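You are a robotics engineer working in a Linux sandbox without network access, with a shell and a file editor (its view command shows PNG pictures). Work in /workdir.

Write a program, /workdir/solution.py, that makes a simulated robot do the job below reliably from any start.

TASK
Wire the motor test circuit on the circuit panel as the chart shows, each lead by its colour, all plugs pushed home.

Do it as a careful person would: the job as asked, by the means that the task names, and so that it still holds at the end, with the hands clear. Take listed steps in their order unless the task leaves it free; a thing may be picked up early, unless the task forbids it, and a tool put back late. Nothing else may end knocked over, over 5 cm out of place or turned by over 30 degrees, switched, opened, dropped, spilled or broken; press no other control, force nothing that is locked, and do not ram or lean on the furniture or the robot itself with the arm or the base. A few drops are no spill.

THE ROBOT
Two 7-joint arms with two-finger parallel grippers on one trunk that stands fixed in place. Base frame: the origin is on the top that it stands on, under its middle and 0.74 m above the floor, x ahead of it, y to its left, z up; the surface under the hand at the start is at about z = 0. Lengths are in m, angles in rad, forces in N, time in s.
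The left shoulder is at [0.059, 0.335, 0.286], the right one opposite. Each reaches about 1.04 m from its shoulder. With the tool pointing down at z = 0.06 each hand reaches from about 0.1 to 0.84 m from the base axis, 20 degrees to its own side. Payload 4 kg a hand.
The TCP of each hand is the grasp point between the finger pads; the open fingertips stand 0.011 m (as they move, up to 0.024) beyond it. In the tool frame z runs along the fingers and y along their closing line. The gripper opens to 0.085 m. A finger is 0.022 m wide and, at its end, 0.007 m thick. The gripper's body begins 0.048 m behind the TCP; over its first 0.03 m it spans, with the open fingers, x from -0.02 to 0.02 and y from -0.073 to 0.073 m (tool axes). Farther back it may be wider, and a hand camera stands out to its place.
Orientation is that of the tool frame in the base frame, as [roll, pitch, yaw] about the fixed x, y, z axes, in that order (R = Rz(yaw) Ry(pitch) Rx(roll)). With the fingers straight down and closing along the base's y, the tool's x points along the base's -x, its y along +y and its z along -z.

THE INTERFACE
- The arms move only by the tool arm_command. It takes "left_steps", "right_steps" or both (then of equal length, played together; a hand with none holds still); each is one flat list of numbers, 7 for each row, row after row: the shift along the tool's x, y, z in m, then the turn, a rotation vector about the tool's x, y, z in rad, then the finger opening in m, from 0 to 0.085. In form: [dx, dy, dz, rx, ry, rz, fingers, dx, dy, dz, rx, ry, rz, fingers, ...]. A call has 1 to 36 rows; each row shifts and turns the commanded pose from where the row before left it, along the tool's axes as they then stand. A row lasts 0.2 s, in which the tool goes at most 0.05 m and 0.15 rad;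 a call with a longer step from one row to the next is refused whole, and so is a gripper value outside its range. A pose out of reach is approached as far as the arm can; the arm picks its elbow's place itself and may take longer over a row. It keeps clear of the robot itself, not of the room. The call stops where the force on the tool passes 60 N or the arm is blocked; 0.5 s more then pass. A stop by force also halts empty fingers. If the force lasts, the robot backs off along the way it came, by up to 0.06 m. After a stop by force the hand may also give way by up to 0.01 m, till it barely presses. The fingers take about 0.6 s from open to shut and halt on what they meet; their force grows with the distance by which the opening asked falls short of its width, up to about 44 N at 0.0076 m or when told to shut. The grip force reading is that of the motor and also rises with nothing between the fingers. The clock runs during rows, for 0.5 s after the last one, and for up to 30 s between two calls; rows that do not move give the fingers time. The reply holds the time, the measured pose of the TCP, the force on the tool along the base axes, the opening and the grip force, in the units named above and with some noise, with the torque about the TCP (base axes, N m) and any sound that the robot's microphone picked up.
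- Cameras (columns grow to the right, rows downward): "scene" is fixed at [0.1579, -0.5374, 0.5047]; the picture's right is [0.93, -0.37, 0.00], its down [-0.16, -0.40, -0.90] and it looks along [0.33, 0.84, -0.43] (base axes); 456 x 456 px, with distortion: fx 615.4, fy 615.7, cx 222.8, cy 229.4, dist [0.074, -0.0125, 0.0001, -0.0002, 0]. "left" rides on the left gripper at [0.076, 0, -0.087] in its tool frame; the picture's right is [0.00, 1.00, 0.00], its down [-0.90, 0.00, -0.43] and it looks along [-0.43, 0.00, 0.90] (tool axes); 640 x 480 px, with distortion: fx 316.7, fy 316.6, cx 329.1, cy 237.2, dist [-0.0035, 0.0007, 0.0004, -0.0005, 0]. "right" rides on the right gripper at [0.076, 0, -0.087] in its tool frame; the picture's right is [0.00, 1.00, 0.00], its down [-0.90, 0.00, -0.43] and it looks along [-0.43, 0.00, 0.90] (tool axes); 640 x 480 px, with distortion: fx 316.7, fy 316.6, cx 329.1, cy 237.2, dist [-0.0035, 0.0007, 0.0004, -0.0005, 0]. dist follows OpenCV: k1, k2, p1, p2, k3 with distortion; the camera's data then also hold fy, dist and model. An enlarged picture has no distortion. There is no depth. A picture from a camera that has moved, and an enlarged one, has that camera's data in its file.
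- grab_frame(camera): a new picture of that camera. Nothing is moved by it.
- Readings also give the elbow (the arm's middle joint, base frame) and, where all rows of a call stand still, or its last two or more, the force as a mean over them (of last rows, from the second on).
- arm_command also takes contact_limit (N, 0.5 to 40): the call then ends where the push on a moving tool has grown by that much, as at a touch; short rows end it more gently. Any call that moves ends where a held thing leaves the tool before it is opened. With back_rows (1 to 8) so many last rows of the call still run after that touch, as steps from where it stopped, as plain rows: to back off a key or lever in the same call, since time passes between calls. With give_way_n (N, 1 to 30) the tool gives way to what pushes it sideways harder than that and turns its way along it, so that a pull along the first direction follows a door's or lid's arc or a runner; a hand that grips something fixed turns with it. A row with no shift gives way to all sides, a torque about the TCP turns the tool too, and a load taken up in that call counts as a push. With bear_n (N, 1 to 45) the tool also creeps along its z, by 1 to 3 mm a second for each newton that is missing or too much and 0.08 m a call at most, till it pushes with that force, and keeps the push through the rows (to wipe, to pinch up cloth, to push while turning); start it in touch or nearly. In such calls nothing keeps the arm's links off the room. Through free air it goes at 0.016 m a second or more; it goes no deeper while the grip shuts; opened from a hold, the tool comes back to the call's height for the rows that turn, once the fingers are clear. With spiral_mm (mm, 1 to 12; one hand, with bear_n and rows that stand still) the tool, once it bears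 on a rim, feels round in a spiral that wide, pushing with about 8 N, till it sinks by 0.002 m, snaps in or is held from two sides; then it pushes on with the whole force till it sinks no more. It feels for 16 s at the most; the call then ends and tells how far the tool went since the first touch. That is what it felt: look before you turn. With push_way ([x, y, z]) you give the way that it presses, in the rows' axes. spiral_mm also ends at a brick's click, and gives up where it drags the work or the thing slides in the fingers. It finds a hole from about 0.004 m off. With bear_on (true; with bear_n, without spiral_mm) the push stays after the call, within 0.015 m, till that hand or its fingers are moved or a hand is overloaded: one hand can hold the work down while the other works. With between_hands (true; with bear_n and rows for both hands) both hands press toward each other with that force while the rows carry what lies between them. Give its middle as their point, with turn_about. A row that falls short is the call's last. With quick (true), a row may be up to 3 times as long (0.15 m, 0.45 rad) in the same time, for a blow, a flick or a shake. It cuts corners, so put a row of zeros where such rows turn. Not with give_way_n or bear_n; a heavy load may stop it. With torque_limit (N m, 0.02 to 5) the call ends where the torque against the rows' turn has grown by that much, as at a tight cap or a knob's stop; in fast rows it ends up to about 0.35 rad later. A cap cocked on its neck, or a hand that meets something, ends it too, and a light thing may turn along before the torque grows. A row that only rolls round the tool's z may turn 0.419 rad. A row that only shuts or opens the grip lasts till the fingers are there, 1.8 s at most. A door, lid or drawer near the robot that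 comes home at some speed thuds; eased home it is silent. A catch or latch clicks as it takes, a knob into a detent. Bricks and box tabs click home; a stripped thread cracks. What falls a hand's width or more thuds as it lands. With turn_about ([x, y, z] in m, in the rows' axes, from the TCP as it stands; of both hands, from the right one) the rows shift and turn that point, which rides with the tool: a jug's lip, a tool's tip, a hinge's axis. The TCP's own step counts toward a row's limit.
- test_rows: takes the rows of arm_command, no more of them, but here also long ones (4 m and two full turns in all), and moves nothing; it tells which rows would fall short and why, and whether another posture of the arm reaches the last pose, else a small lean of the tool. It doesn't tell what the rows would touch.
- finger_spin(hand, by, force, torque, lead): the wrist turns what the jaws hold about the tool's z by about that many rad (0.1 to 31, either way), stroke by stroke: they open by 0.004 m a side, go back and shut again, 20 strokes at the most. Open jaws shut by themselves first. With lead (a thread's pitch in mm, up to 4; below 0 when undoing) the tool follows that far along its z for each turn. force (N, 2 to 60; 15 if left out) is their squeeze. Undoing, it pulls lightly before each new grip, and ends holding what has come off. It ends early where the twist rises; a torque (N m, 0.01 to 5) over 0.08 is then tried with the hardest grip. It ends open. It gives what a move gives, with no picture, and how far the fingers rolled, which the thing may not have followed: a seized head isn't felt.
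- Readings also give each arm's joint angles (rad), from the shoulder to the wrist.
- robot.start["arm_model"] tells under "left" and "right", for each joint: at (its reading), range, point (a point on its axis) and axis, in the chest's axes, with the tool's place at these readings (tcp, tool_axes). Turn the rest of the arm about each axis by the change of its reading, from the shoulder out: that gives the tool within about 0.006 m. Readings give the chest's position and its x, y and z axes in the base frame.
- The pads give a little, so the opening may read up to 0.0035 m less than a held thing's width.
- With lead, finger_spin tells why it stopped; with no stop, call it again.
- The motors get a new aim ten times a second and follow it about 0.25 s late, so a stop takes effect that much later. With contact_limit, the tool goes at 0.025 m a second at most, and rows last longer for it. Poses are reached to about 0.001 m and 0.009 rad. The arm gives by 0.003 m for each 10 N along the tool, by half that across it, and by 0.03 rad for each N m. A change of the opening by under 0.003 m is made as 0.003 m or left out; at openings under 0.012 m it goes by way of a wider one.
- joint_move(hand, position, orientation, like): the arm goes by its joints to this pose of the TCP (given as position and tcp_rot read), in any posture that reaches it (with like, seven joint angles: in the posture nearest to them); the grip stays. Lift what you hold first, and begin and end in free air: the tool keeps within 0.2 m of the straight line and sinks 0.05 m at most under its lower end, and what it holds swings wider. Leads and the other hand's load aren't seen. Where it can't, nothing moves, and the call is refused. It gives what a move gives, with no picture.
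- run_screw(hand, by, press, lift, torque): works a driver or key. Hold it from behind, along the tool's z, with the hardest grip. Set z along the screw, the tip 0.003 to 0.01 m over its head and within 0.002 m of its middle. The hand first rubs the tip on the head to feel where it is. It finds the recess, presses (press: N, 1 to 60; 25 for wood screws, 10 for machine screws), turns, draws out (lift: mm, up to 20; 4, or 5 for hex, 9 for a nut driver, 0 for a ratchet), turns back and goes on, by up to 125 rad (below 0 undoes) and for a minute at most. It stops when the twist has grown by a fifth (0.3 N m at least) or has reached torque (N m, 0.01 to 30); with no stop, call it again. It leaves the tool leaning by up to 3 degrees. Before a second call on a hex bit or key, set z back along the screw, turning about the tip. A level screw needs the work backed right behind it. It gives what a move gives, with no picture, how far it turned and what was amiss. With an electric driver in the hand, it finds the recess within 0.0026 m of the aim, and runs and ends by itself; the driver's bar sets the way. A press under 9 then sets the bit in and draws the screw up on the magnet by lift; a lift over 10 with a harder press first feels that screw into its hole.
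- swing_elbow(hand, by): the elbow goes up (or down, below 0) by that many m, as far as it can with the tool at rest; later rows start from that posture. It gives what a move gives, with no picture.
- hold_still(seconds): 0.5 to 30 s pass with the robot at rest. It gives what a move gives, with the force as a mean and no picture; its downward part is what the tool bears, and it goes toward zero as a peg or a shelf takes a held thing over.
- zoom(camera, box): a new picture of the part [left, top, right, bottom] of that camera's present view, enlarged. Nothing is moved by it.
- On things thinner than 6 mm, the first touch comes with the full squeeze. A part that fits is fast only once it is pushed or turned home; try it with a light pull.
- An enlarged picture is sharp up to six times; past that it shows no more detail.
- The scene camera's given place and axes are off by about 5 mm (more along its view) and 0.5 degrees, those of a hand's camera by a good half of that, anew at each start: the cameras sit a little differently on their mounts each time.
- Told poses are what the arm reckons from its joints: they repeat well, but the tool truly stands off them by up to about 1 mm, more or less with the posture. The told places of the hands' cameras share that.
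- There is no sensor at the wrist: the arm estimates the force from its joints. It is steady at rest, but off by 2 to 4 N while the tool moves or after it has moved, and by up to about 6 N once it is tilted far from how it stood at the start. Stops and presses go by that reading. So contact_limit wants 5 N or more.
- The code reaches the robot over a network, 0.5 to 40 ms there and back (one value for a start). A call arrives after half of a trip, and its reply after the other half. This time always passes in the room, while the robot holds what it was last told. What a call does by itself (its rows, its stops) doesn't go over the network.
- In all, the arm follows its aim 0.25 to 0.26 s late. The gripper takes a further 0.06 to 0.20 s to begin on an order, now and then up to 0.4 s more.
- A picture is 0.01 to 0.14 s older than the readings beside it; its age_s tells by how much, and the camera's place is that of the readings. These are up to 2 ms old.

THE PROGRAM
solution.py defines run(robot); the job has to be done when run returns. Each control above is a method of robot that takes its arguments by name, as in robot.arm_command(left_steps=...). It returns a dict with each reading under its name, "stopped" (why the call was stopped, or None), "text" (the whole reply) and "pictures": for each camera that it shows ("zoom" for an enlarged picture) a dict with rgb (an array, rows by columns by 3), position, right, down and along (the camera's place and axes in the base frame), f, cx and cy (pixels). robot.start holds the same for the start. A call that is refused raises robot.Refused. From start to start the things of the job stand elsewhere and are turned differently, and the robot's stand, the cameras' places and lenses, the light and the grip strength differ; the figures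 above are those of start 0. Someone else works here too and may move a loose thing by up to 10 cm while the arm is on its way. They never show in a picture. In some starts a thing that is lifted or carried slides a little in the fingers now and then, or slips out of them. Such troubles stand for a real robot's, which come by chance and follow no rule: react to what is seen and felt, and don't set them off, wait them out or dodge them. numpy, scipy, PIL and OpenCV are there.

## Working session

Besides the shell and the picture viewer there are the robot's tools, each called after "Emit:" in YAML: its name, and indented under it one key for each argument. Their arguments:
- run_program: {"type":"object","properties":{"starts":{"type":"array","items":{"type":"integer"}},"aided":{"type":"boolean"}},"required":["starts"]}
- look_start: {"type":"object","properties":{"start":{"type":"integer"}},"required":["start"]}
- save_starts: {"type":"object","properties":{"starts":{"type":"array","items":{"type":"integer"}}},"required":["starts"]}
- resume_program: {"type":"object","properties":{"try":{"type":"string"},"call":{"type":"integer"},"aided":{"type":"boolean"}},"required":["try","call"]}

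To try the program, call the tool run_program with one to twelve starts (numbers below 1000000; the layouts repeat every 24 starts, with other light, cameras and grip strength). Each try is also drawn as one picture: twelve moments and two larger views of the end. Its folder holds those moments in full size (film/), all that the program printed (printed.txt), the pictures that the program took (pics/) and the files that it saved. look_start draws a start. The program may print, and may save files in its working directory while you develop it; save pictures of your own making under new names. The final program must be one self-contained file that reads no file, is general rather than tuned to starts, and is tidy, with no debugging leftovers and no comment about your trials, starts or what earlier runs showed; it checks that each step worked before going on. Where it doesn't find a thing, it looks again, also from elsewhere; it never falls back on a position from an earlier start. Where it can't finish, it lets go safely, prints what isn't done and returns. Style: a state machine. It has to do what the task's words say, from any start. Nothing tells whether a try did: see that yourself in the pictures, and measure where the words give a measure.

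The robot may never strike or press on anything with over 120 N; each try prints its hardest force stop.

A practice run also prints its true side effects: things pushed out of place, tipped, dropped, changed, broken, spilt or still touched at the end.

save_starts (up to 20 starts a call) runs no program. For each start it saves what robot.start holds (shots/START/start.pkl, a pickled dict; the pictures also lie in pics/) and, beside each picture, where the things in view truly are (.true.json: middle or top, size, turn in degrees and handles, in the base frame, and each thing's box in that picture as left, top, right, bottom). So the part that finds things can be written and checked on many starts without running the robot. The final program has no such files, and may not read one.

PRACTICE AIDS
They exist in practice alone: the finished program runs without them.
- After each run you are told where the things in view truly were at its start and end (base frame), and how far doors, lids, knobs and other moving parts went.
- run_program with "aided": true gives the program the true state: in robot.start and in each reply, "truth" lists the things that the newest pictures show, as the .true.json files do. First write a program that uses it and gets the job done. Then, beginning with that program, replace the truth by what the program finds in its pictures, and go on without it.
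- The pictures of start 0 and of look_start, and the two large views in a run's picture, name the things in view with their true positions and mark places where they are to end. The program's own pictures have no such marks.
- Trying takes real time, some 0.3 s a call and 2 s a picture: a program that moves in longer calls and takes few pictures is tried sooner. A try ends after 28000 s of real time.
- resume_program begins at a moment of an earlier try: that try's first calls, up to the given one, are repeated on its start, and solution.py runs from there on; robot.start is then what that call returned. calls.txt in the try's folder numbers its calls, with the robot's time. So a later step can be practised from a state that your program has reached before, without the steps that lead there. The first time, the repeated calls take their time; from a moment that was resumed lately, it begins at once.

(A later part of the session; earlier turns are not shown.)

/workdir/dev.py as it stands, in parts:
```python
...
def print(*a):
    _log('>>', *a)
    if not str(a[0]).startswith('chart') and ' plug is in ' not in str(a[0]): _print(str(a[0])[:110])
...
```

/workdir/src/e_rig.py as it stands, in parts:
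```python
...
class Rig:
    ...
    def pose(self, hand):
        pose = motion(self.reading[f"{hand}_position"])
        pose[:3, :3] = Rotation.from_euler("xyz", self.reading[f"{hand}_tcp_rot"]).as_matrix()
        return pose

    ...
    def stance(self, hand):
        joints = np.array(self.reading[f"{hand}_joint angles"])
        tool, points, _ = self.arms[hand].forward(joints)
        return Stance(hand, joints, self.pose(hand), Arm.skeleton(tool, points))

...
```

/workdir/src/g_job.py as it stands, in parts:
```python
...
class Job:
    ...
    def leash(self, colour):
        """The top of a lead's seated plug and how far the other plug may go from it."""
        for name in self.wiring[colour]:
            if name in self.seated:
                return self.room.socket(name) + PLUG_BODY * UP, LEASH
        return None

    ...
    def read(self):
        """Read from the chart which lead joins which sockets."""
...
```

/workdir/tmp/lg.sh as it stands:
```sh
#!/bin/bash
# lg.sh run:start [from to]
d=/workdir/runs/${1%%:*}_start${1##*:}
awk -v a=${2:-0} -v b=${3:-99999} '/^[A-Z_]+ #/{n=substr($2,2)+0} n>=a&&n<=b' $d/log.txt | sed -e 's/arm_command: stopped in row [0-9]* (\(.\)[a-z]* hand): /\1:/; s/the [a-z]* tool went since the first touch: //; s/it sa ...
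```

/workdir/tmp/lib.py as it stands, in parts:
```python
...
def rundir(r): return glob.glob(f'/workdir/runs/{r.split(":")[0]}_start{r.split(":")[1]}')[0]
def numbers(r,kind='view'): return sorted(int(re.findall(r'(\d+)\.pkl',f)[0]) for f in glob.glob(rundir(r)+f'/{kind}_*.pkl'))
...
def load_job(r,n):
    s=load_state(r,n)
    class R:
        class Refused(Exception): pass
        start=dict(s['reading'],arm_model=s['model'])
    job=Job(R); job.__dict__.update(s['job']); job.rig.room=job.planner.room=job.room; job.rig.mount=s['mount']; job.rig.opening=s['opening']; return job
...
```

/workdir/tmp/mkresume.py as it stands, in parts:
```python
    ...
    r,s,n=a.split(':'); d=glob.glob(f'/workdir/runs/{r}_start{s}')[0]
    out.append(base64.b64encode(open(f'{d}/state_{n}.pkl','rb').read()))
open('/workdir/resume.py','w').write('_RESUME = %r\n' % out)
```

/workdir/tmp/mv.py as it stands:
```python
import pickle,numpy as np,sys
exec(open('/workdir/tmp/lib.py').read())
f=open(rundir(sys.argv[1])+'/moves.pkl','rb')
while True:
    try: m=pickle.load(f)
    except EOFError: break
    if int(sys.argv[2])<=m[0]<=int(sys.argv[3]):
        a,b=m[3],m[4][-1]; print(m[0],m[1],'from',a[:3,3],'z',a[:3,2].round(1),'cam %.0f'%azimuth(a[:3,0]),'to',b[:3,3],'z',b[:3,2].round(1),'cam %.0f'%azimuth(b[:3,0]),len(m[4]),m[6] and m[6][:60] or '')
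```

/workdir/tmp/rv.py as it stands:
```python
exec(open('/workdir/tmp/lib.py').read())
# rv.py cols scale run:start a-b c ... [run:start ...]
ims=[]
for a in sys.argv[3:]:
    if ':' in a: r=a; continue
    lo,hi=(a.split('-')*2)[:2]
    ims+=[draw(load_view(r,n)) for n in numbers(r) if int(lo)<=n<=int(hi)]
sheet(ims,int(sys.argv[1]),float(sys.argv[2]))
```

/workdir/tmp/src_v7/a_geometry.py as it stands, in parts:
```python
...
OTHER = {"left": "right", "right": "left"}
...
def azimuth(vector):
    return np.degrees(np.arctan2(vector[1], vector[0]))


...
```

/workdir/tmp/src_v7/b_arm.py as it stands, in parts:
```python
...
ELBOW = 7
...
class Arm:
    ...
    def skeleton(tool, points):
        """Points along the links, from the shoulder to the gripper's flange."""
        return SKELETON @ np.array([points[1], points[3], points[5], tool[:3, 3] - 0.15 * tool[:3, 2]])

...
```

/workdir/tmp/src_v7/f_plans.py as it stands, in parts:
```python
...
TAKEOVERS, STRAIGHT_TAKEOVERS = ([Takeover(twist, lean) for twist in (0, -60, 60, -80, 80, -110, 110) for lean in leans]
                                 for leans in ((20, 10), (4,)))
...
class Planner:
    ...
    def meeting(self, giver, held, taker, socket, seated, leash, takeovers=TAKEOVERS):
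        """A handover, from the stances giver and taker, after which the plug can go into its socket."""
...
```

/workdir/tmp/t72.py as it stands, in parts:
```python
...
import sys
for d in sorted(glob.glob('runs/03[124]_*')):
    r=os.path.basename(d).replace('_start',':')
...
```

```bash
cd /workdir && export OMP_NUM_THREADS=1 OPENBLAS_NUM_THREADS=1; cat > tmp/t73.py <<'E'
exec(open('/workdir/tmp/lib.py').read())
import collections
r=sys.argv[1]
for n in map(int,sys.argv[2:]):
    job=load_job(r,n); rig=job.rig
    for h in OTHER: print(n,h, rig.pose(h)[:3,3], rig.pose(h)[:3,2], 'cam %.0f'%azimuth(rig.pose(h)[:3,0]), rig.stance(h).joints, rig.stance(h).skeleton[ELBOW])
    if not job.held: continue
    print(job.held.front,job.held.axis, job.room.panel[:2,3])
    C=collections.Counter()
    r0,t0,i0=rig.route,rig.trace,job.planner.insertion
    depth=[0]
    def route(st,*a,**k):
        depth[0]+=1; x=r0(st,*a,**k); depth[0]-=1
        if depth[0]==0: C['route',st.hand,bool(x)]+=1
        return x
    def trace(st,*a,**k):
        x=t0(st,*a,**k)
        if depth[0]==0: C['trace',st.hand,bool(x)]+=1
        return x
    def ins(st,*a,**k):
        depth[0]+=1; x=i0(st,*a,**k); depth[0]-=1; C['ins',bool(x)]+=1; return x
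    rig.route,rig.trace,job.planner.insertion=route,trace,ins
    t=time.time()
    m=job.planner.meeting(rig.stance(job.holder),job.held,rig.stance(OTHER[job.holder]),job.errand.socket,job.standing,job.leash(job.errand.colour),TAKEOVERS+STRAIGHT_TAKEOVERS)
    print(bool(m),dict(C),time.time()-t)
E
python tmp/t73.py 034:134 50 55 61 63 68 127; cat runs/034_start134/log.txt | head -30; python tmp/mv.py 034:134 0 70
```

```text
50 left [0.199 0.435 0.319] [ 0.004 -0.002 -1.   ] cam -180 [-1.206 -0.351 -0.335  2.066 -0.119  1.408 -2.234] [0.002 0.195 0.68 ]
50 right [0.359 0.094 0.242] [ 0.803  0.114 -0.585] cam -14 [ 1.677  0.473  0.323  1.979  1.211  0.808 -2.431] [ 0.045 -0.137  0.659]
55 left [0.301 0.477 0.362] [ 0.082  0.019 -0.996] cam 91 [-0.84  -0.129 -0.216  1.799 -0.061  1.391 -0.958] [0.019 0.292 0.703]
55 right [0.284 0.254 0.17 ] [ 0.17   0.758 -0.629] cam 92 [ 0.672  0.691 -0.637  2.019  2.793  0.368 -2.25 ] [ 0.272 -0.17   0.612]
61 left [0.264 0.442 0.161] [-0.187 -0.108 -0.976] cam -10 [-0.773  0.232 -0.307  2.187  0.072  0.951  0.578] [0.124 0.4   0.696]
61 right [0.284 0.254 0.17 ] [ 0.17   0.758 -0.629] cam 92 [ 0.672  0.691 -0.637  2.019  2.793  0.368 -2.25 ] [ 0.272 -0.17   0.612]
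[0.004 0.    0.022] [-0.985 -0.     0.173] [0.321 0.166]
False {('route', 'left', True): 48, ('route', 'right', False): 47, ('route', 'left', False): 12, ('route', 'right', True): 1, ('trace', 'right', True): 1, ('trace', 'left', True): 1, ('ins', False): 1} 0.9791693687438965
63 left [0.264 0.442 0.161] [-0.187 -0.108 -0.976] cam -10 [-0.771  0.232 -0.307  2.187  0.072  0.951  0.578] [0.124 0.4   0.696]
63 right [0.284 0.254 0.17 ] [ 0.17   0.758 -0.629] cam 92 [ 0.672  0.691 -0.637  2.019  2.793  0.368 -2.25 ] [ 0.272 -0.17   0.612]
[0.004 0.    0.022] [-0.985 -0.     0.173] [0.321 0.165]
False {('route', 'left', True): 48, ('route', 'right', False): 47, ('route', 'left', False): 12, ('route', 'right', True): 1, ('trace', 'right', True): 1, ('trace', 'left', True): 1, ('ins', False): 1} 0.9682683944702148
68 left [0.448 0.448 0.23 ] [-0.146  0.084 -0.986] cam -30 [-0.483  0.426 -0.391  1.628  0.271  1.265  0.538] [0.209 0.415 0.67 ]
68 right [0.284 0.254 0.17 ] [ 0.17   0.758 -0.629] cam 92 [ 0.67   0.691 -0.637  2.019  2.793  0.368 -2.248] [ 0.272 -0.17   0.612]
127 left [0.347 0.354 0.161] [-0.177  0.125 -0.976] cam 5 [-0.045  0.302 -0.105  2.07   0.178  0.965 -0.246] [0.184 0.341 0.688]
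127 right [0.284 0.255 0.17 ] [ 0.174  0.757 -0.63 ] cam 93 [ 0.661  0.7   -0.661  2.016  2.733  0.379 -2.178] [ 0.276 -0.171  0.61 ]
[ 0.004 -0.     0.023] [-0.986 -0.     0.169] [0.322 0.165]
False {('route', 'left', True): 48, ('route', 'right', False): 47, ('route', 'left', False): 12, ('route', 'right', True): 1, ('trace', 'right', True): 1, ('trace', 'left', True): 1, ('ins', False): 1} 1.0660767555236816
SURVEY #0 t=0
   cpu 15
>> survey: the walls, the panel and the chart were not all found
SURVEY #20 t=30
   cpu 6
CALIBRATE #30 t=42
   make room left
   make room right
   cal rms 0.026 [10, 11, 11, 11, 10, 10]
READ #44 t=72
   make room left
>> chart: red BATTERY + to SWITCH 2; yellow SWITCH 1 to METER +; green BATTERY - to MOTOR -; blue METER - to MOTOR +
WATCH #50 t=93
   panel [320.9 165.8] -107.7
   red BATTERY + [0.249 0.431 0.006] az 171 el 0 m 0.56 ('left', -1, 10, 8, 0, 0.007) True {'r': 2, 'y': 2, 'g': 2, 'b': 2}
   cpu 7
APPROACH #55 t=104
   [0.251 0.432 0.006] az 171 el 0 m 0.56 err [ 1.2  0.7 -0.5] tilt 0/90
PICK #57 t=115
   w 10.8
HAND_OVER #61 t=124
   make room right
>> hand_over: the hands cannot meet
RECOVER #61 t=124
   panel [320.6 164.6] -107.7
LAY_DOWN #63 t=128
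WATCH #68 t=143
   panel [321.1 165.3] -107.7
   red BATTERY + [0.27  0.488 0.006] az 168 el 0 m 0.59 ('left', 1, 0, 0, 0, 0.022) False {'r': 2, 'y': 2, 'g': 2, 'b': 2}
   cpu 88
9 left from [0.306 0.554 0.313] z [ 0.  0. -1.] cam 180 to [0.436 0.515 0.313] z [ 0.  0. -1.] cam 180 5 
11 left from [0.437 0.515 0.313] z [ 0.  0. -1.] cam 180 to [0.306 0.455 0.313] z [ 0.  0. -1.] cam 180 5 
19 right from [ 0.323 -0.148  0.28 ] z [-0. -0. -1.] cam 180 to [0.302 0.132 0.26 ] z [-0. -0. -1.] cam 180 9 
29 left from [0.306 0.455 0.314] z [ 0.  0. -1.] cam 180 to [0.436 0.415 0.314] z [ 0.  0. -1.] cam 180 5 
31 left from [0.436 0.415 0.314] z [ 0.  0. -1.] cam 180 to [0.52  0.536 0.42 ] z [ 0. -0. -1.] cam 180 7 
32 right from [0.232 0.132 0.261] z [-0. -0. -1.] cam 180 to [0.367 0.166 0.212] z [-0.2  0.  -1. ] cam 180 5 
34 right from [0.367 0.167 0.212] z [-0.2 -0.  -1. ] cam -180 to [0.307 0.106 0.266] z [ 0.   0.2 -1. ] cam 90 14 
36 right from [0.308 0.106 0.266] z [-0.   0.2 -1. ] cam 90 to [0.267 0.128 0.214] z [ 0.   0.2 -1. ] cam -2 14 
38 right from [0.266 0.128 0.214] z [ 0.   0.2 -1. ] cam -2 to [ 0.2   -0.267  0.22 ] z [-0.  0. -1.] cam 0 12 
39 left from [0.519 0.537 0.42 ] z [ 0.  0. -1.] cam 180 to [0.302 0.11  0.266] z [ 0.   0.2 -1. ] cam 90 17 
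41 left from [0.305 0.109 0.267] z [ 0.   0.2 -1. ] cam 90 to [0.248 0.169 0.212] z [ 0.2 -0.  -1. ] cam 0 14 
43 left from [0.247 0.17  0.213] z [ 0.2  0.  -1. ] cam 0 to [0.304 0.227 0.266] z [-0.  -0.2 -1. ] cam -90 25 
45 left from [0.304 0.227 0.266] z [ 0.  -0.2 -1. ] cam -90 to [0.448 0.177 0.324] z [ 0.6 -0.2 -0.8] cam -171 14 
48 left from [0.448 0.176 0.325] z [ 0.6 -0.2 -0.8] cam -171 to [0.2   0.436 0.32 ] z [ 0.  0. -1.] cam 180 51 
49 right from [ 0.2   -0.267  0.221] z [ 0.  0. -1.] cam -0 to [0.36  0.093 0.243] z [ 0.8  0.1 -0.6] cam -14 14 
51 left from [0.199 0.435 0.319] z [ 0. -0. -1.] cam -180 to [0.302 0.476 0.362] z [ 0.1  0.  -1. ] cam 91 14 
52 right from [0.359 0.094 0.242] z [ 0.8  0.1 -0.6] cam -14 to [0.284 0.254 0.17 ] z [ 0.2  0.8 -0.6] cam 93 22 
56 left from [0.301 0.477 0.362] z [ 0.1  0.  -1. ] cam 91 to [0.263 0.442 0.097] z [-0.2 -0.1 -1. ] cam -11 20 
58 left from [0.263 0.441 0.097] z [-0.2 -0.1 -1. ] cam -11 to [0.254 0.437 0.044] z [-0.2 -0.1 -1. ] cam -10 12 
59 left from [0.255 0.437 0.044] z [-0.2 -0.1 -1. ] cam -10 to [0.251 0.435 0.029] z [-0.2 -0.1 -1. ] cam -10 5 
61 left from [0.252 0.435 0.028] z [-0.2 -0.1 -1. ] cam -10 to [0.265 0.443 0.16 ] z [-0.2 -0.1 -1. ] cam -10 10 
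64 left from [0.264 0.442 0.161] z [-0.2 -0.1 -1. ] cam -10 to [0.431 0.458 0.16 ] z [-0.2  0.1 -1. ] cam -30 6 
65 left from [0.431 0.458 0.16 ] z [-0.2  0.1 -1. ] cam -30 to [0.42  0.464 0.029] z [-0.2  0.1 -1. ] cam -30 33 
67 left from [0.419 0.465 0.028] z [-0.1  0.1 -1. ] cam -30 to [0.448 0.449 0.16 ] z [-0.1  0.1 -1. ] cam -30 10 
69 left from [0.448 0.448 0.23 ] z [-0.1  0.1 -1. ] cam -30 to [0.302 0.477 0.362] z [ 0.1  0.  -1. ] cam 91 18 
```

```bash
cd /workdir && export OMP_NUM_THREADS=1 OPENBLAS_NUM_THREADS=1; cat > tmp/t74.py <<'E'
exec(open('/workdir/tmp/lib.py').read())
job=load_job('034:134',55)
for h in OTHER: print(h,job.rig.arms[h].low,job.rig.arms[h].high)
for d in sorted(glob.glob('runs/03[124]_*')):
    r=os.path.basename(d).replace('_start',':')
    out=[]
    for n in numbers(r,'state'):
        s=pickle.load(open(f'{d}/state_{n}.pkl','rb'))
        for h in OTHER:
            j=s['reading'][h+'_joint angles']
            if abs(j[4])>1.7 or j[5]<0.15: out.append('%d%s%s(%.1f,%.1f)'%(n,s['state'][:3],h[0].upper(),j[4],j[5]))
    print(r,len(out),' '.join(out[:14]))
E
python tmp/t74.py; W=300 tmp/lg.sh 034:135 | grep -B2 "cannot meet" | head -40
```

```text
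left [-3.054 -2.199 -3.054  0.035 -3.054 -2.042 -3.054] [3.054 2.199 3.054 2.531 3.054 2.042 3.054]
right [-3.054 -2.199 -3.054  0.035 -3.054 -2.042 -3.054] [3.054 2.199 3.054 2.531 3.054 2.042 3.054]
031:30 17 36appR(-2.1,0.5) 38picR(-2.1,0.5) 42hanR(-2.1,0.5) 165appR(-0.5,-0.2) 167picR(-0.5,-0.2) 171hanR(-0.5,-0.2) 208appR(0.4,-0.2) 210picR(0.4,-0.2) 214hanR(0.4,-0.2) 244appR(0.2,-0.2) 246picR(0.2,-0.2) 250hanR(0.2,-0.2) 260insR(0.5,0.1) 319appR(-0.5,-0.3)
031:32 25 39appR(-2.3,0.6) 41picR(-2.3,0.6) 45hanR(-2.3,0.6) 73appR(-0.6,-0.2) 75picR(-0.6,-0.2) 79hanR(-0.6,-0.2) 89insR(0.4,0.1) 107appR(0.1,-0.3) 109picR(0.1,-0.3) 113hanR(0.1,-0.3) 143appR(0.1,-0.3) 145picR(0.1,-0.3) 149hanR(0.1,-0.3) 176appR(0.4,-0.4)
031:45 31 27appR(-0.4,-0.4) 29picR(-0.4,-0.4) 33hanR(-0.4,-0.4) 62appR(-0.1,-0.4) 134appR(0.1,-0.3) 136picR(0.1,-0.3) 140hanR(0.1,-0.3) 150insR(0.3,0.1) 169appR(0.0,-0.3) 320appR(-0.5,-0.4) 322picR(-0.5,-0.4) 326hanR(-0.5,-0.4) 355appR(0.0,-0.4) 360picR(0.1,-0.3)
031:52 3 147letR(1.1,0.1) 213insR(-2.0,1.1) 368letR(-0.2,0.0)
031:58 3 922unpR(-1.8,0.6) 1085letR(0.3,0.1) 1228unpR(-1.8,0.6)
031:59 13 133letR(0.4,0.1) 143appR(-0.1,-0.1) 145picR(-0.1,-0.1) 149hanR(-0.1,-0.1) 179appR(0.4,-0.1) 181picR(0.4,-0.1) 185hanR(0.4,-0.1) 194insR(0.7,-0.2) 274appR(0.1,-0.1) 293insR(-2.3,0.9) 314appR(-0.2,-0.1) 326picR(-0.2,-0.1) 330hanR(-0.2,-0.1)
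031:61 4 127appR(-0.3,-0.3) 129picR(-0.3,-0.3) 133hanR(-0.3,-0.3) 143insR(-0.1,-0.0)
031:71 6 295insR(-2.3,0.6) 296recR(-2.3,0.6) 300layR(-2.3,0.6) 422insR(-2.1,0.9) 477letL(-1.8,0.3) 479insL(-1.8,0.3)
032:34 17 52insR(-0.7,-0.2) 171letL(-1.7,0.7) 174watL(-1.7,0.7) 337letR(-0.1,0.1) 385recL(1.4,-0.5) 387layL(1.4,-0.5) 392watL(1.4,-0.5) 402appL(1.4,-0.5) 405picL(1.4,-0.5) 409layL(1.4,-0.5) 413watL(1.4,-0.5) 441recL(0.9,-0.1) 445watL(0.9,-0.1) 449appL(0.9,-0.1)
032:41 33 31appR(0.2,-0.3) 34picR(0.2,-0.3) 38hanR(0.2,-0.3) 74appR(0.1,-0.2) 79picR(0.1,-0.2) 83hanR(0.1,-0.2) 92insR(0.7,0.1) 111appR(0.2,-0.4) 113picR(0.2,-0.4) 117hanR(0.2,-0.4) 148appR(0.2,-0.4) 150picR(0.2,-0.4) 154hanR(0.2,-0.4) 189appR(0.1,-0.3)
032:46 24 25appR(-0.7,-0.1) 27picR(-0.7,-0.1) 32hanR(-0.7,-0.1) 60appR(-0.2,-0.3) 62picR(-0.2,-0.3) 66hanR(-0.2,-0.3) 96appR(0.1,-0.3) 98picR(0.1,-0.3) 102hanR(0.1,-0.3) 133appR(-0.4,-0.3) 135picR(-0.4,-0.3) 139hanR(-0.4,-0.3) 176appR(-0.4,-0.1) 179picR(-0.4,-0.1)
032:53 0 
032:69 24 89watR(-1.7,0.7) 153appR(-0.6,-0.5) 308appR(-0.6,-0.4) 310picR(-0.6,-0.4) 314hanR(-0.6,-0.4) 382appR(0.1,-0.3) 384picR(0.1,-0.3) 387shoR(0.1,-0.3) 395recR(0.1,-0.3) 398watR(0.1,-0.3) 403appR(0.1,-0.3) 437appR(-0.2,-0.4) 439picR(-0.2,-0.4) 443hanR(-0.2,-0.4)
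032:76 1 350letR(0.4,-0.1)
032:82 5 201letL(-1.7,1.0) 204watL(-1.7,1.0) 319letR(0.7,0.1) 359letL(1.8,0.2) 362insL(1.8,0.2)
032:95 4 174recL(-0.3,0.1) 270letR(-1.7,0.4) 457letL(-2.8,0.4) 460insL(-2.8,0.4)
034:120 12 55insR(0.0,0.1) 77appR(-0.1,-0.4) 79picR(-0.1,-0.4) 83hanR(-0.1,-0.4) 92insR(0.6,0.0) 110appR(0.1,-0.4) 112picR(0.1,-0.4) 116hanR(0.1,-0.4) 204insR(-0.6,0.1) 262appR(-0.7,-0.3) 264picR(-0.7,-0.3) 268hanR(-0.7,-0.3)
034:121 31 27appR(-0.5,-0.4) 29picR(-0.5,-0.4) 33hanR(-0.5,-0.4) 68appR(-0.1,-0.3) 70picR(-0.1,-0.3) 74hanR(-0.1,-0.3) 106appR(0.3,-0.3) 108picR(0.3,-0.3) 112hanR(0.3,-0.3) 138appR(0.0,-0.3) 140picR(0.0,-0.3) 144layR(0.0,-0.3) 149watR(0.0,-0.3) 153appR(0.0,-0.3)
034:122 18 56appR(0.6,-0.3) 58picR(0.6,-0.3) 62hanR(0.6,-0.3) 72insR(1.0,-0.1) 96appR(0.4,-0.4) 98picR(0.4,-0.4) 102hanR(0.4,-0.4) 112insR(0.8,-0.0) 129appR(0.5,-0.4) 131picR(0.5,-0.4) 135hanR(0.5,-0.4) 223insR(0.8,-0.1) 246appR(-0.3,-0.3) 248picR(-0.3,-0.3)
034:123 10 29appR(-2.4,0.6) 31picR(-2.4,0.6) 35hanR(-2.4,0.6) 147letR(1.0,0.1) 155appR(-0.0,-0.4) 157picR(-0.0,-0.4) 161hanR(-0.0,-0.4) 286appR(0.2,-0.4) 289picR(0.2,-0.4) 293hanR(0.2,-0.4)
034:127 23 66appR(-0.0,-0.4) 68picR(-0.0,-0.4) 72hanR(-0.0,-0.4) 104appR(0.1,-0.4) 106picR(0.1,-0.4) 110hanR(0.1,-0.4) 141appR(0.1,-0.4) 143picR(0.1,-0.4) 147hanR(0.1,-0.4) 175appR(0.1,-0.4) 177picR(0.1,-0.4) 181hanR(0.1,-0.4) 192insR(-0.1,0.1) 214appR(-0.5,-0.4)
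034:129 24 30appR(-2.1,0.3) 32picR(-2.1,0.3) 36hanR(-2.1,0.3) 101appR(-1.0,-0.3) 103picR(-1.0,-0.3) 107hanR(-1.0,-0.3) 143appR(-0.3,-0.2) 145picR(-0.3,-0.2) 149hanR(-0.3,-0.2) 180appR(-0.2,-0.2) 185picR(-0.2,-0.2) 189hanR(-0.2,-0.2) 227appR(-0.0,-0.2) 229picR(-0.0,-0.2)
034:132 24 44appR(-2.3,0.6) 46picR(-2.3,0.6) 50hanR(-2.3,0.6) 84appR(-0.6,-0.2) 89picR(-0.6,-0.2) 93hanR(-0.6,-0.2) 128appR(0.1,-0.3) 130picR(0.1,-0.3) 134hanR(0.1,-0.3) 164appR(0.4,-0.4) 166picR(0.3,-0.4) 170hanR(0.3,-0.4) 204appR(0.4,-0.4) 206picR(0.4,-0.4)
034:134 105 55appR(2.8,0.4) 57picR(2.8,0.4) 61recR(2.8,0.4) 63layR(2.8,0.4) 68watR(2.8,0.4) 73appR(2.8,0.4) 75picR(2.8,0.4) 79layR(2.8,0.4) 84watR(2.8,0.4) 89appR(2.8,0.4) 91picR(2.8,0.4) 95layR(2.8,0.4) 100watR(2.8,0.4) 105appR(2.8,0.4)
034:135 44 45appR(2.8,0.4) 47picR(2.8,0.4) 51recR(2.8,0.4) 54layR(2.7,0.3) 58watR(2.7,0.3) 64appR(2.7,0.4) 66picR(2.7,0.4) 70hanR(2.7,0.4) 91appR(0.1,-0.3) 93picR(0.1,-0.3) 97hanR(0.1,-0.3) 118appR(-0.2,-0.3) 120picR(-0.2,-0.3) 124hanR(-0.2,-0.3)
034:136 3 27appR(-2.2,0.5) 30picR(-2.2,0.5) 34hanR(-2.2,0.5)
034:138 15 35watR(1.8,0.7) 78appR(0.5,-0.4) 80picR(0.5,-0.4) 84hanR(0.5,-0.4) 120insR(0.6,0.1) 138appR(0.2,-0.4) 140picR(0.2,-0.4) 144hanR(0.2,-0.4) 212appR(0.4,-0.4) 214picR(0.4,-0.4) 218hanR(0.4,-0.4) 286appR(-0.4,-0.4) 288picR(-0.4,-0.4) 292hanR(-0.4,-0.4)
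034:139 13 74appR(0.5,-0.4) 150appR(-0.4,-0.4) 158picR(-0.4,-0.4) 162hanR(-0.4,-0.4) 192appR(-0.2,-0.3) 197picR(-0.2,-0.3) 201hanR(-0.2,-0.3) 269appR(0.2,-0.4) 271picR(0.2,-0.4) 275hanR(0.2,-0.4) 344appR(-0.0,-0.3) 346picR(-0.0,-0.3) 350hanR(-0.0,-0.3)
WATCH#40 | yellow SWITCH 1 [0.25 0.359 0.006] az 155 el 0 m 0.53 ('left', -1, 10, 8, 0, 0.007) True
APPROACH#45 | [0.249 0.358 0.006] az 154 el 0 m 0.51 err [ 1.1 0.1 -0.5]
HAND_OVER#51 |>> hand_over: the hands cannot meet
--
WATCH#58 | yellow SWITCH 1 [0.226 0.405 0.006] az 171 el 0 m 0.54 ('left', -1, 20, 0, 0, 0.007) True
APPROACH#64 | [0.226 0.404 0.006] az 170 el 0 m 0.54 err [ 0.2 -0.1 -0.5]
HAND_OVER#70 | meet (110, 10) | held a-113 d43 m 0.70 err [-0.9 -0.7 -0.4] |>> hand_over: the hands cannot meet
--
WATCH#85 | unroll right [-0.6 0.3 -1.7 2.2 0.3 1. -1.3] [ 0.9 -0.1 -0.1 2.1 -0. 1.1 -0.9] | yellow SWITCH 1 [0.259 0.382 0.006] az 147 el 0 m 0.54 ('left', 1, 10, 8, 0, 0.007) True
APPROACH#91 | [0.258 0.381 0.006] az 146 el 0 m 0.48 err [ 0.2 -0.6 -0.5]
HAND_OVER#97 | meet (0, 10) | held a174 d94 m 0.65 err [-0.4 -1.1 -1.8] |>> hand_over: the hands cannot meet
--
WATCH#112 | unroll right [-0.3 0.2 -1.1 2.1 0.2 1. 0.6] [ 0.6 0. -0.2 2. 0. 1.1 0.8] | yellow SWITCH 1 [0.409 0.418 0.006] az 76 el 0 m 0.64 ('left', 1, 0, 0, 0, 0.007) True
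APPROACH#118 | [0.409 0.418 0.006] az 76 el 0 m 0.55 err [ 0.3 -0.2 -0.5]
HAND_OVER#124 | meet (0, 20) | held a162 d72 m 0.56 err [-0.6 -0.4 -1.9] |>> hand_over: the hands cannot meet
--
WATCH#139 | yellow SWITCH 1 [0.359 0.434 0.006] az 61 el 0 m 0.62 ('left', 1, 0, 0, 0, 0.007) True
APPROACH#144 | [0.359 0.434 0.006] az 61 el 0 m 0.56 err [-0.7 -0.5 -0.5]
HAND_OVER#150 | meet (0, 20) | held not seen | meet (-60, 20) | held a160 d70 m 0.59 err [ 0.7 -0.2 -0.4] |>> hand_over: the hands cannot meet
```

```bash
cd /workdir && export OMP_NUM_THREADS=1 OPENBLAS_NUM_THREADS=1; W=330 tmp/lg.sh 034:135 36 260; grep -n "panel \[" runs/034_start135/log.txt | awk '{print $3,$4,$5,$6}' | uniq | awk 'NR%3==1' | tr '\n' ';'; python tmp/rv.py 6 0.5 034:135 70-84 034:135 97-112 034:135 124-136
```

```text
WATCH#40 | yellow SWITCH 1 [0.25 0.359 0.006] az 155 el 0 m 0.53 ('left', -1, 10, 8, 0, 0.007) True
APPROACH#45 | [0.249 0.358 0.006] az 154 el 0 m 0.51 err [ 1.1 0.1 -0.5]
HAND_OVER#51 |>> hand_over: the hands cannot meet
LAY_DOWN#54
WATCH#58 | yellow SWITCH 1 [0.226 0.405 0.006] az 171 el 0 m 0.54 ('left', -1, 20, 0, 0, 0.007) True
APPROACH#64 | [0.226 0.404 0.006] az 170 el 0 m 0.54 err [ 0.2 -0.1 -0.5]
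HAND_OVER#70 | meet (110, 10) | held a-113 d43 m 0.70 err [-0.9 -0.7 -0.4] |>> hand_over: the hands cannot meet
RECOVER#77 | panel? [285.5 179.6] -86.7
LAY_DOWN#80
WATCH#85 | unroll right [-0.6 0.3 -1.7 2.2 0.3 1. -1.3] [ 0.9 -0.1 -0.1 2.1 -0. 1.1 -0.9] | yellow SWITCH 1 [0.259 0.382 0.006] az 147 el 0 m 0.54 ('left', 1, 10, 8, 0, 0.007) True
APPROACH#91 | [0.258 0.381 0.006] az 146 el 0 m 0.48 err [ 0.2 -0.6 -0.5]
HAND_OVER#97 | meet (0, 10) | held a174 d94 m 0.65 err [-0.4 -1.1 -1.8] |>> hand_over: the hands cannot meet
LAY_DOWN#107
WATCH#112 | unroll right [-0.3 0.2 -1.1 2.1 0.2 1. 0.6] [ 0.6 0. -0.2 2. 0. 1.1 0.8] | yellow SWITCH 1 [0.409 0.418 0.006] az 76 el 0 m 0.64 ('left', 1, 0, 0, 0, 0.007) True
APPROACH#118 | [0.409 0.418 0.006] az 76 el 0 m 0.55 err [ 0.3 -0.2 -0.5]
HAND_OVER#124 | meet (0, 20) | held a162 d72 m 0.56 err [-0.6 -0.4 -1.9] |>> hand_over: the hands cannot meet
LAY_DOWN#134
WATCH#139 | yellow SWITCH 1 [0.359 0.434 0.006] az 61 el 0 m 0.62 ('left', 1, 0, 0, 0, 0.007) True
APPROACH#144 | [0.359 0.434 0.006] az 61 el 0 m 0.56 err [-0.7 -0.5 -0.5]
HAND_OVER#150 | meet (0, 20) | held not seen | meet (-60, 20) | held a160 d70 m 0.59 err [ 0.7 -0.2 -0.4] |>> hand_over: the hands cannot meet
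LAY_DOWN#165
WATCH#170 | blue METER - [0.464 0.427 0.006] az -176 el 0 m 0.64 ('left', 1, 0, 0, 0, 0.007) True
APPROACH#175 | [0.462 0.427 0.006] az -177 el 0 m 0.56 err [ 0.8 0.1 -0.5]
HAND_OVER#182 | meet (0, 20) | held a86 d4 m 0.66 err [ 0.1 -0.8 1.4]
INSERT#193 | held a25 d5 m 0.65 err [-0.6 0.1 1. ] | p12.4 | snap | home True n1 [-0.7 0. 1.2]
WATCH#206 | blue MOTOR + [0.389 0.365 0.007] az 32 el -23 m 0.62 ('left', 1, 10, 0, 0, 0.007) True
APPROACH#211 | [0.39 0.365 0.007] az 33 el -24 m 0.59 err [0.4 0. 1.2]
HAND_OVER#217 | meet (0, 20) | held a83 d3 m 0.74 err [-0.2 -0.9 -0.2] | meet (0, 20) | held a83 d1 m 0.72 err [-0.1 -0.4 0.1]
INSERT#234 | wind 81 | held a21 d2 m 0.73 err [-1. -0.3 1.1] | p12.9 | snap | home True n2 [-0.3 0.3 0.9]
WATCH#248 | yellow SWITCH 1 [0.414 0.453 0.006] az 1 el -15 m 0.57 ('left', 1, 10, 0, 0, 0.007) True
APPROACH#253 | [0.413 0.453 0.006] az 1 el -16 m 0.56 err [-0. 0.4 -0.6]
HAND_OVER#259 | meet (0, 20) | held a79 d2 m 0.47 err [-0.1 -0.4 -0.7] | meet (0, 10) | held a78 d1 m 0.53 err [ 0.4 -1. 0.8]

[305. 165.5] -96.2 ;[283.7 180.5] -86.1 ;[284.6 180.2] -86.2 ;[281.1 181.7] -84.7 ;[281.8 182.6] -84.7 ;[281. 182.4] -84.7 ;[281.3 182.1] -84.7 ;[281. 182.4] -84.7 ;[281.1 182.6] -84.7 ;[280.6 182.1] -84.7 ;
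```

View /workdir/tmp/a.png

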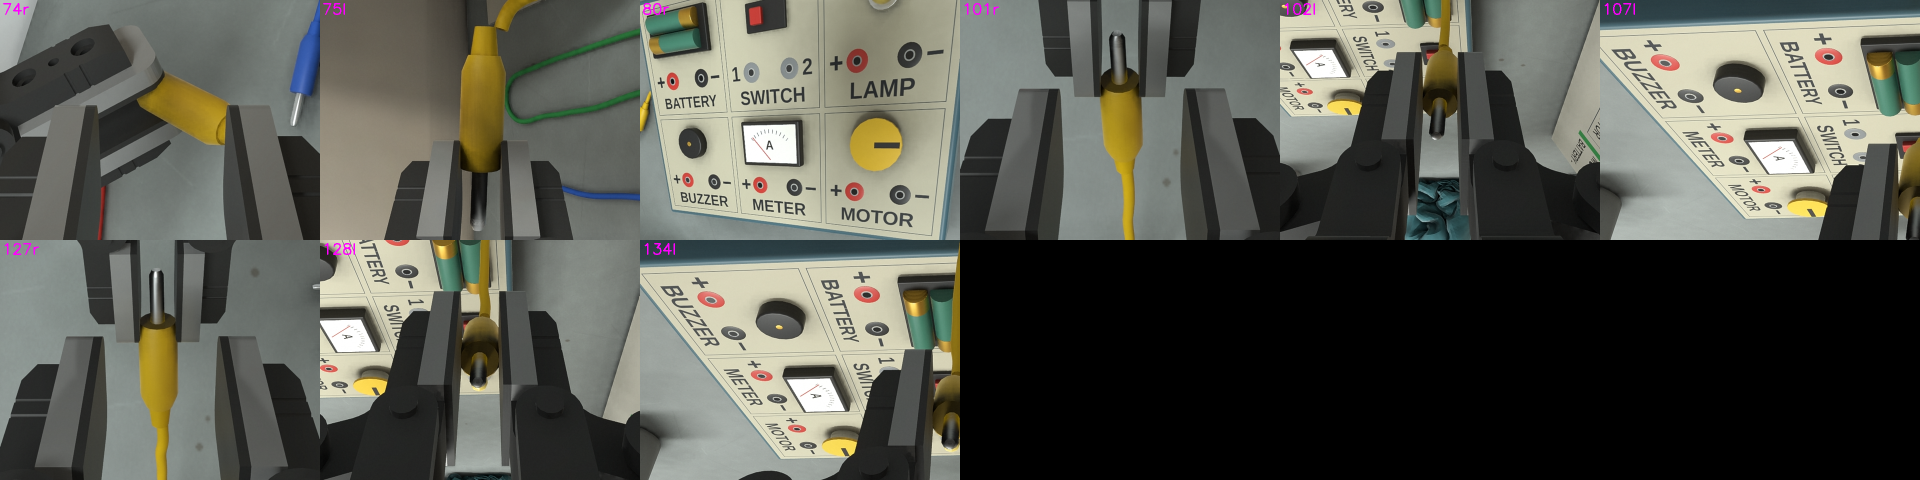

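```bash
cd /workdir && export OMP_NUM_THREADS=1 OPENBLAS_NUM_THREADS=1; cat > tmp/t75.py <<'E'
exec(open('/workdir/tmp/lib.py').read())
r=sys.argv[1]
for n in numbers(r):
    if int(sys.argv[2])<=n<=int(sys.argv[3]):
        v=pickle.load(open(f'{rundir(r)}/view_{n}.pkl','rb'))
        print(n,v['hand'][0],[(t['name'][:8],np.round(t['centre'],3).tolist()) for t in v['truth'] or [] if t['name'].startswith(sys.argv[4]+' plug') or t['name'].startswith('circ')])
E
python tmp/t75.py 034:135 40 92 yellow | cut -c1-170; python tmp/mv.py 034:135 40 85;  python tmp/rv.py 3 0.9 034:135 43-45 62-64 89-91
```

```text
40 r [('yellow p', [0.271, 0.385, 0.006]), ('yellow p', [0.256, 0.354, 0.006]), ('circuit ', [0.304, 0.165, 0.028])]
43 l [('yellow p', [0.271, 0.385, 0.006]), ('yellow p', [0.256, 0.354, 0.006]), ('circuit ', [0.304, 0.165, 0.028])]
44 l [('yellow p', [0.271, 0.385, 0.006]), ('yellow p', [0.256, 0.354, 0.006]), ('circuit ', [0.304, 0.165, 0.028])]
45 r [('yellow p', [0.271, 0.385, 0.006]), ('yellow p', [0.256, 0.354, 0.006]), ('circuit ', [0.304, 0.165, 0.028])]
47 l [('yellow p', [0.271, 0.385, 0.006]), ('yellow p', [0.256, 0.354, 0.006]), ('circuit ', [0.304, 0.165, 0.028])]
54 l [('yellow p', [0.236, 0.402, 0.006]), ('yellow p', [0.269, 0.358, 0.133]), ('circuit ', [0.285, 0.179, 0.028])]
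62 l [('yellow p', [0.235, 0.403, 0.006]), ('yellow p', [0.265, 0.374, 0.006]), ('circuit ', [0.285, 0.179, 0.028])]
63 l [('yellow p', [0.235, 0.403, 0.006]), ('yellow p', [0.265, 0.374, 0.006]), ('circuit ', [0.285, 0.179, 0.028])]
64 r [('yellow p', [0.235, 0.403, 0.006]), ('yellow p', [0.265, 0.374, 0.006]), ('circuit ', [0.285, 0.179, 0.028])]
66 l [('yellow p', [0.235, 0.403, 0.006]), ('yellow p', [0.265, 0.374, 0.006]), ('circuit ', [0.285, 0.179, 0.028])]
74 r [('yellow p', [0.436, 0.388, 0.171]), ('yellow p', [0.265, 0.375, 0.006]), ('circuit ', [0.284, 0.18, 0.028])]
75 l [('yellow p', [0.436, 0.388, 0.171]), ('yellow p', [0.265, 0.375, 0.006]), ('circuit ', [0.284, 0.18, 0.028])]
80 r [('yellow p', [0.436, 0.388, 0.171]), ('yellow p', [0.265, 0.375, 0.006]), ('circuit ', [0.284, 0.18, 0.028])]
89 l [('yellow p', [0.535, 0.361, 0.007]), ('yellow p', [0.266, 0.376, 0.006]), ('circuit ', [0.284, 0.18, 0.028])]
90 l [('yellow p', [0.535, 0.361, 0.007]), ('yellow p', [0.266, 0.376, 0.006]), ('circuit ', [0.284, 0.18, 0.028])]
91 r [('yellow p', [0.535, 0.361, 0.007]), ('yellow p', [0.266, 0.376, 0.006]), ('circuit ', [0.284, 0.18, 0.028])]
41 left from [0.201 0.437 0.321] z [ 0. -0. -1.] cam 180 to [0.305 0.483 0.362] z [ 0.1  0.  -1. ] cam 91 14 
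42 right from [0.344 0.104 0.244] z [ 0.8  0.1 -0.6] cam -17 to [0.287 0.261 0.17 ] z [ 0.2  0.8 -0.6] cam 93 21 
46 left from [0.306 0.483 0.361] z [ 0.1  0.  -1. ] cam 91 to [0.266 0.365 0.097] z [-0.2 -0.1 -1. ] cam -27 22 
48 left from [0.265 0.366 0.097] z [-0.2 -0.  -1. ] cam -26 to [0.253 0.362 0.044] z [-0.2 -0.  -1. ] cam -27 12 
49 left from [0.253 0.362 0.045] z [-0.2 -0.  -1. ] cam -27 to [0.25  0.361 0.029] z [-0.2 -0.  -1. ] cam -27 6 
51 left from [0.251 0.36  0.028] z [-0.2 -0.  -1. ] cam -27 to [0.265 0.365 0.16 ] z [-0.2 -0.  -1. ] cam -27 10 
55 left from [0.264 0.364 0.159] z [-0.2 -0.  -1. ] cam -27 to [0.264 0.364 0.035] z [-0.2 -0.  -1. ] cam -27 26 
57 left from [0.266 0.365 0.037] z [-0.2 -0.1 -1. ] cam -27 to [0.3  0.36 0.16] z [-0.2 -0.1 -1. ] cam -27 9 
60 left from [0.3   0.359 0.23 ] z [-0.2 -0.  -1. ] cam -27 to [0.305 0.49  0.362] z [ 0.1  0.  -1. ] cam 91 18 
65 left from [0.305 0.489 0.362] z [ 0.1  0.  -1. ] cam 91 to [0.253 0.401 0.094] z [-0.3  0.1 -0.9] cam -9 20 
67 left from [0.254 0.401 0.094] z [-0.3  0.1 -0.9] cam -9 to [0.235 0.403 0.043] z [-0.3  0.1 -0.9] cam -10 12 
68 left from [0.234 0.403 0.042] z [-0.3  0.1 -0.9] cam -10 to [0.229 0.404 0.028] z [-0.3  0.1 -0.9] cam -10 5 
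70 left from [0.23  0.404 0.028] z [-0.3  0.1 -0.9] cam -10 to [0.253 0.4   0.16 ] z [-0.3  0.1 -0.9] cam -10 10 
72 left from [0.253 0.399 0.16 ] z [-0.3  0.1 -0.9] cam -10 to [0.426 0.41  0.18 ] z [ 0.7 -0.5 -0.5] cam -116 40 
73 right from [0.287 0.268 0.17 ] z [ 0.2  0.8 -0.6] cam 93 to [0.413 0.334 0.226] z [ 0.5  0.7 -0.5] cam -12 18 
77 right from [0.394 0.307 0.247] z [ 0.5  0.7 -0.5] cam -12 to [ 0.36  -0.133  0.22 ] z [-0.  0. -1.] cam 0 19 
79 right from [ 0.359 -0.133  0.221] z [ 0. -0. -1.] cam 0 to [0.234 0.077 0.221] z [ 0.   0.5 -0.9] cam -1 8 
81 right from [0.234 0.078 0.222] z [ 0.1  0.5 -0.9] cam -1 to [ 0.2   -0.133  0.22 ] z [ 0.  0. -1.] cam 0 7 
82 left from [0.425 0.411 0.18 ] z [ 0.7 -0.5 -0.5] cam -117 to [0.425 0.411 0.117] z [ 0.7 -0.5 -0.5] cam -117 14 
84 left from [0.425 0.41  0.117] z [ 0.7 -0.5 -0.5] cam -116 to [0.36  0.434 0.172] z [ 0.7 -0.5 -0.5] cam -116 7 
```

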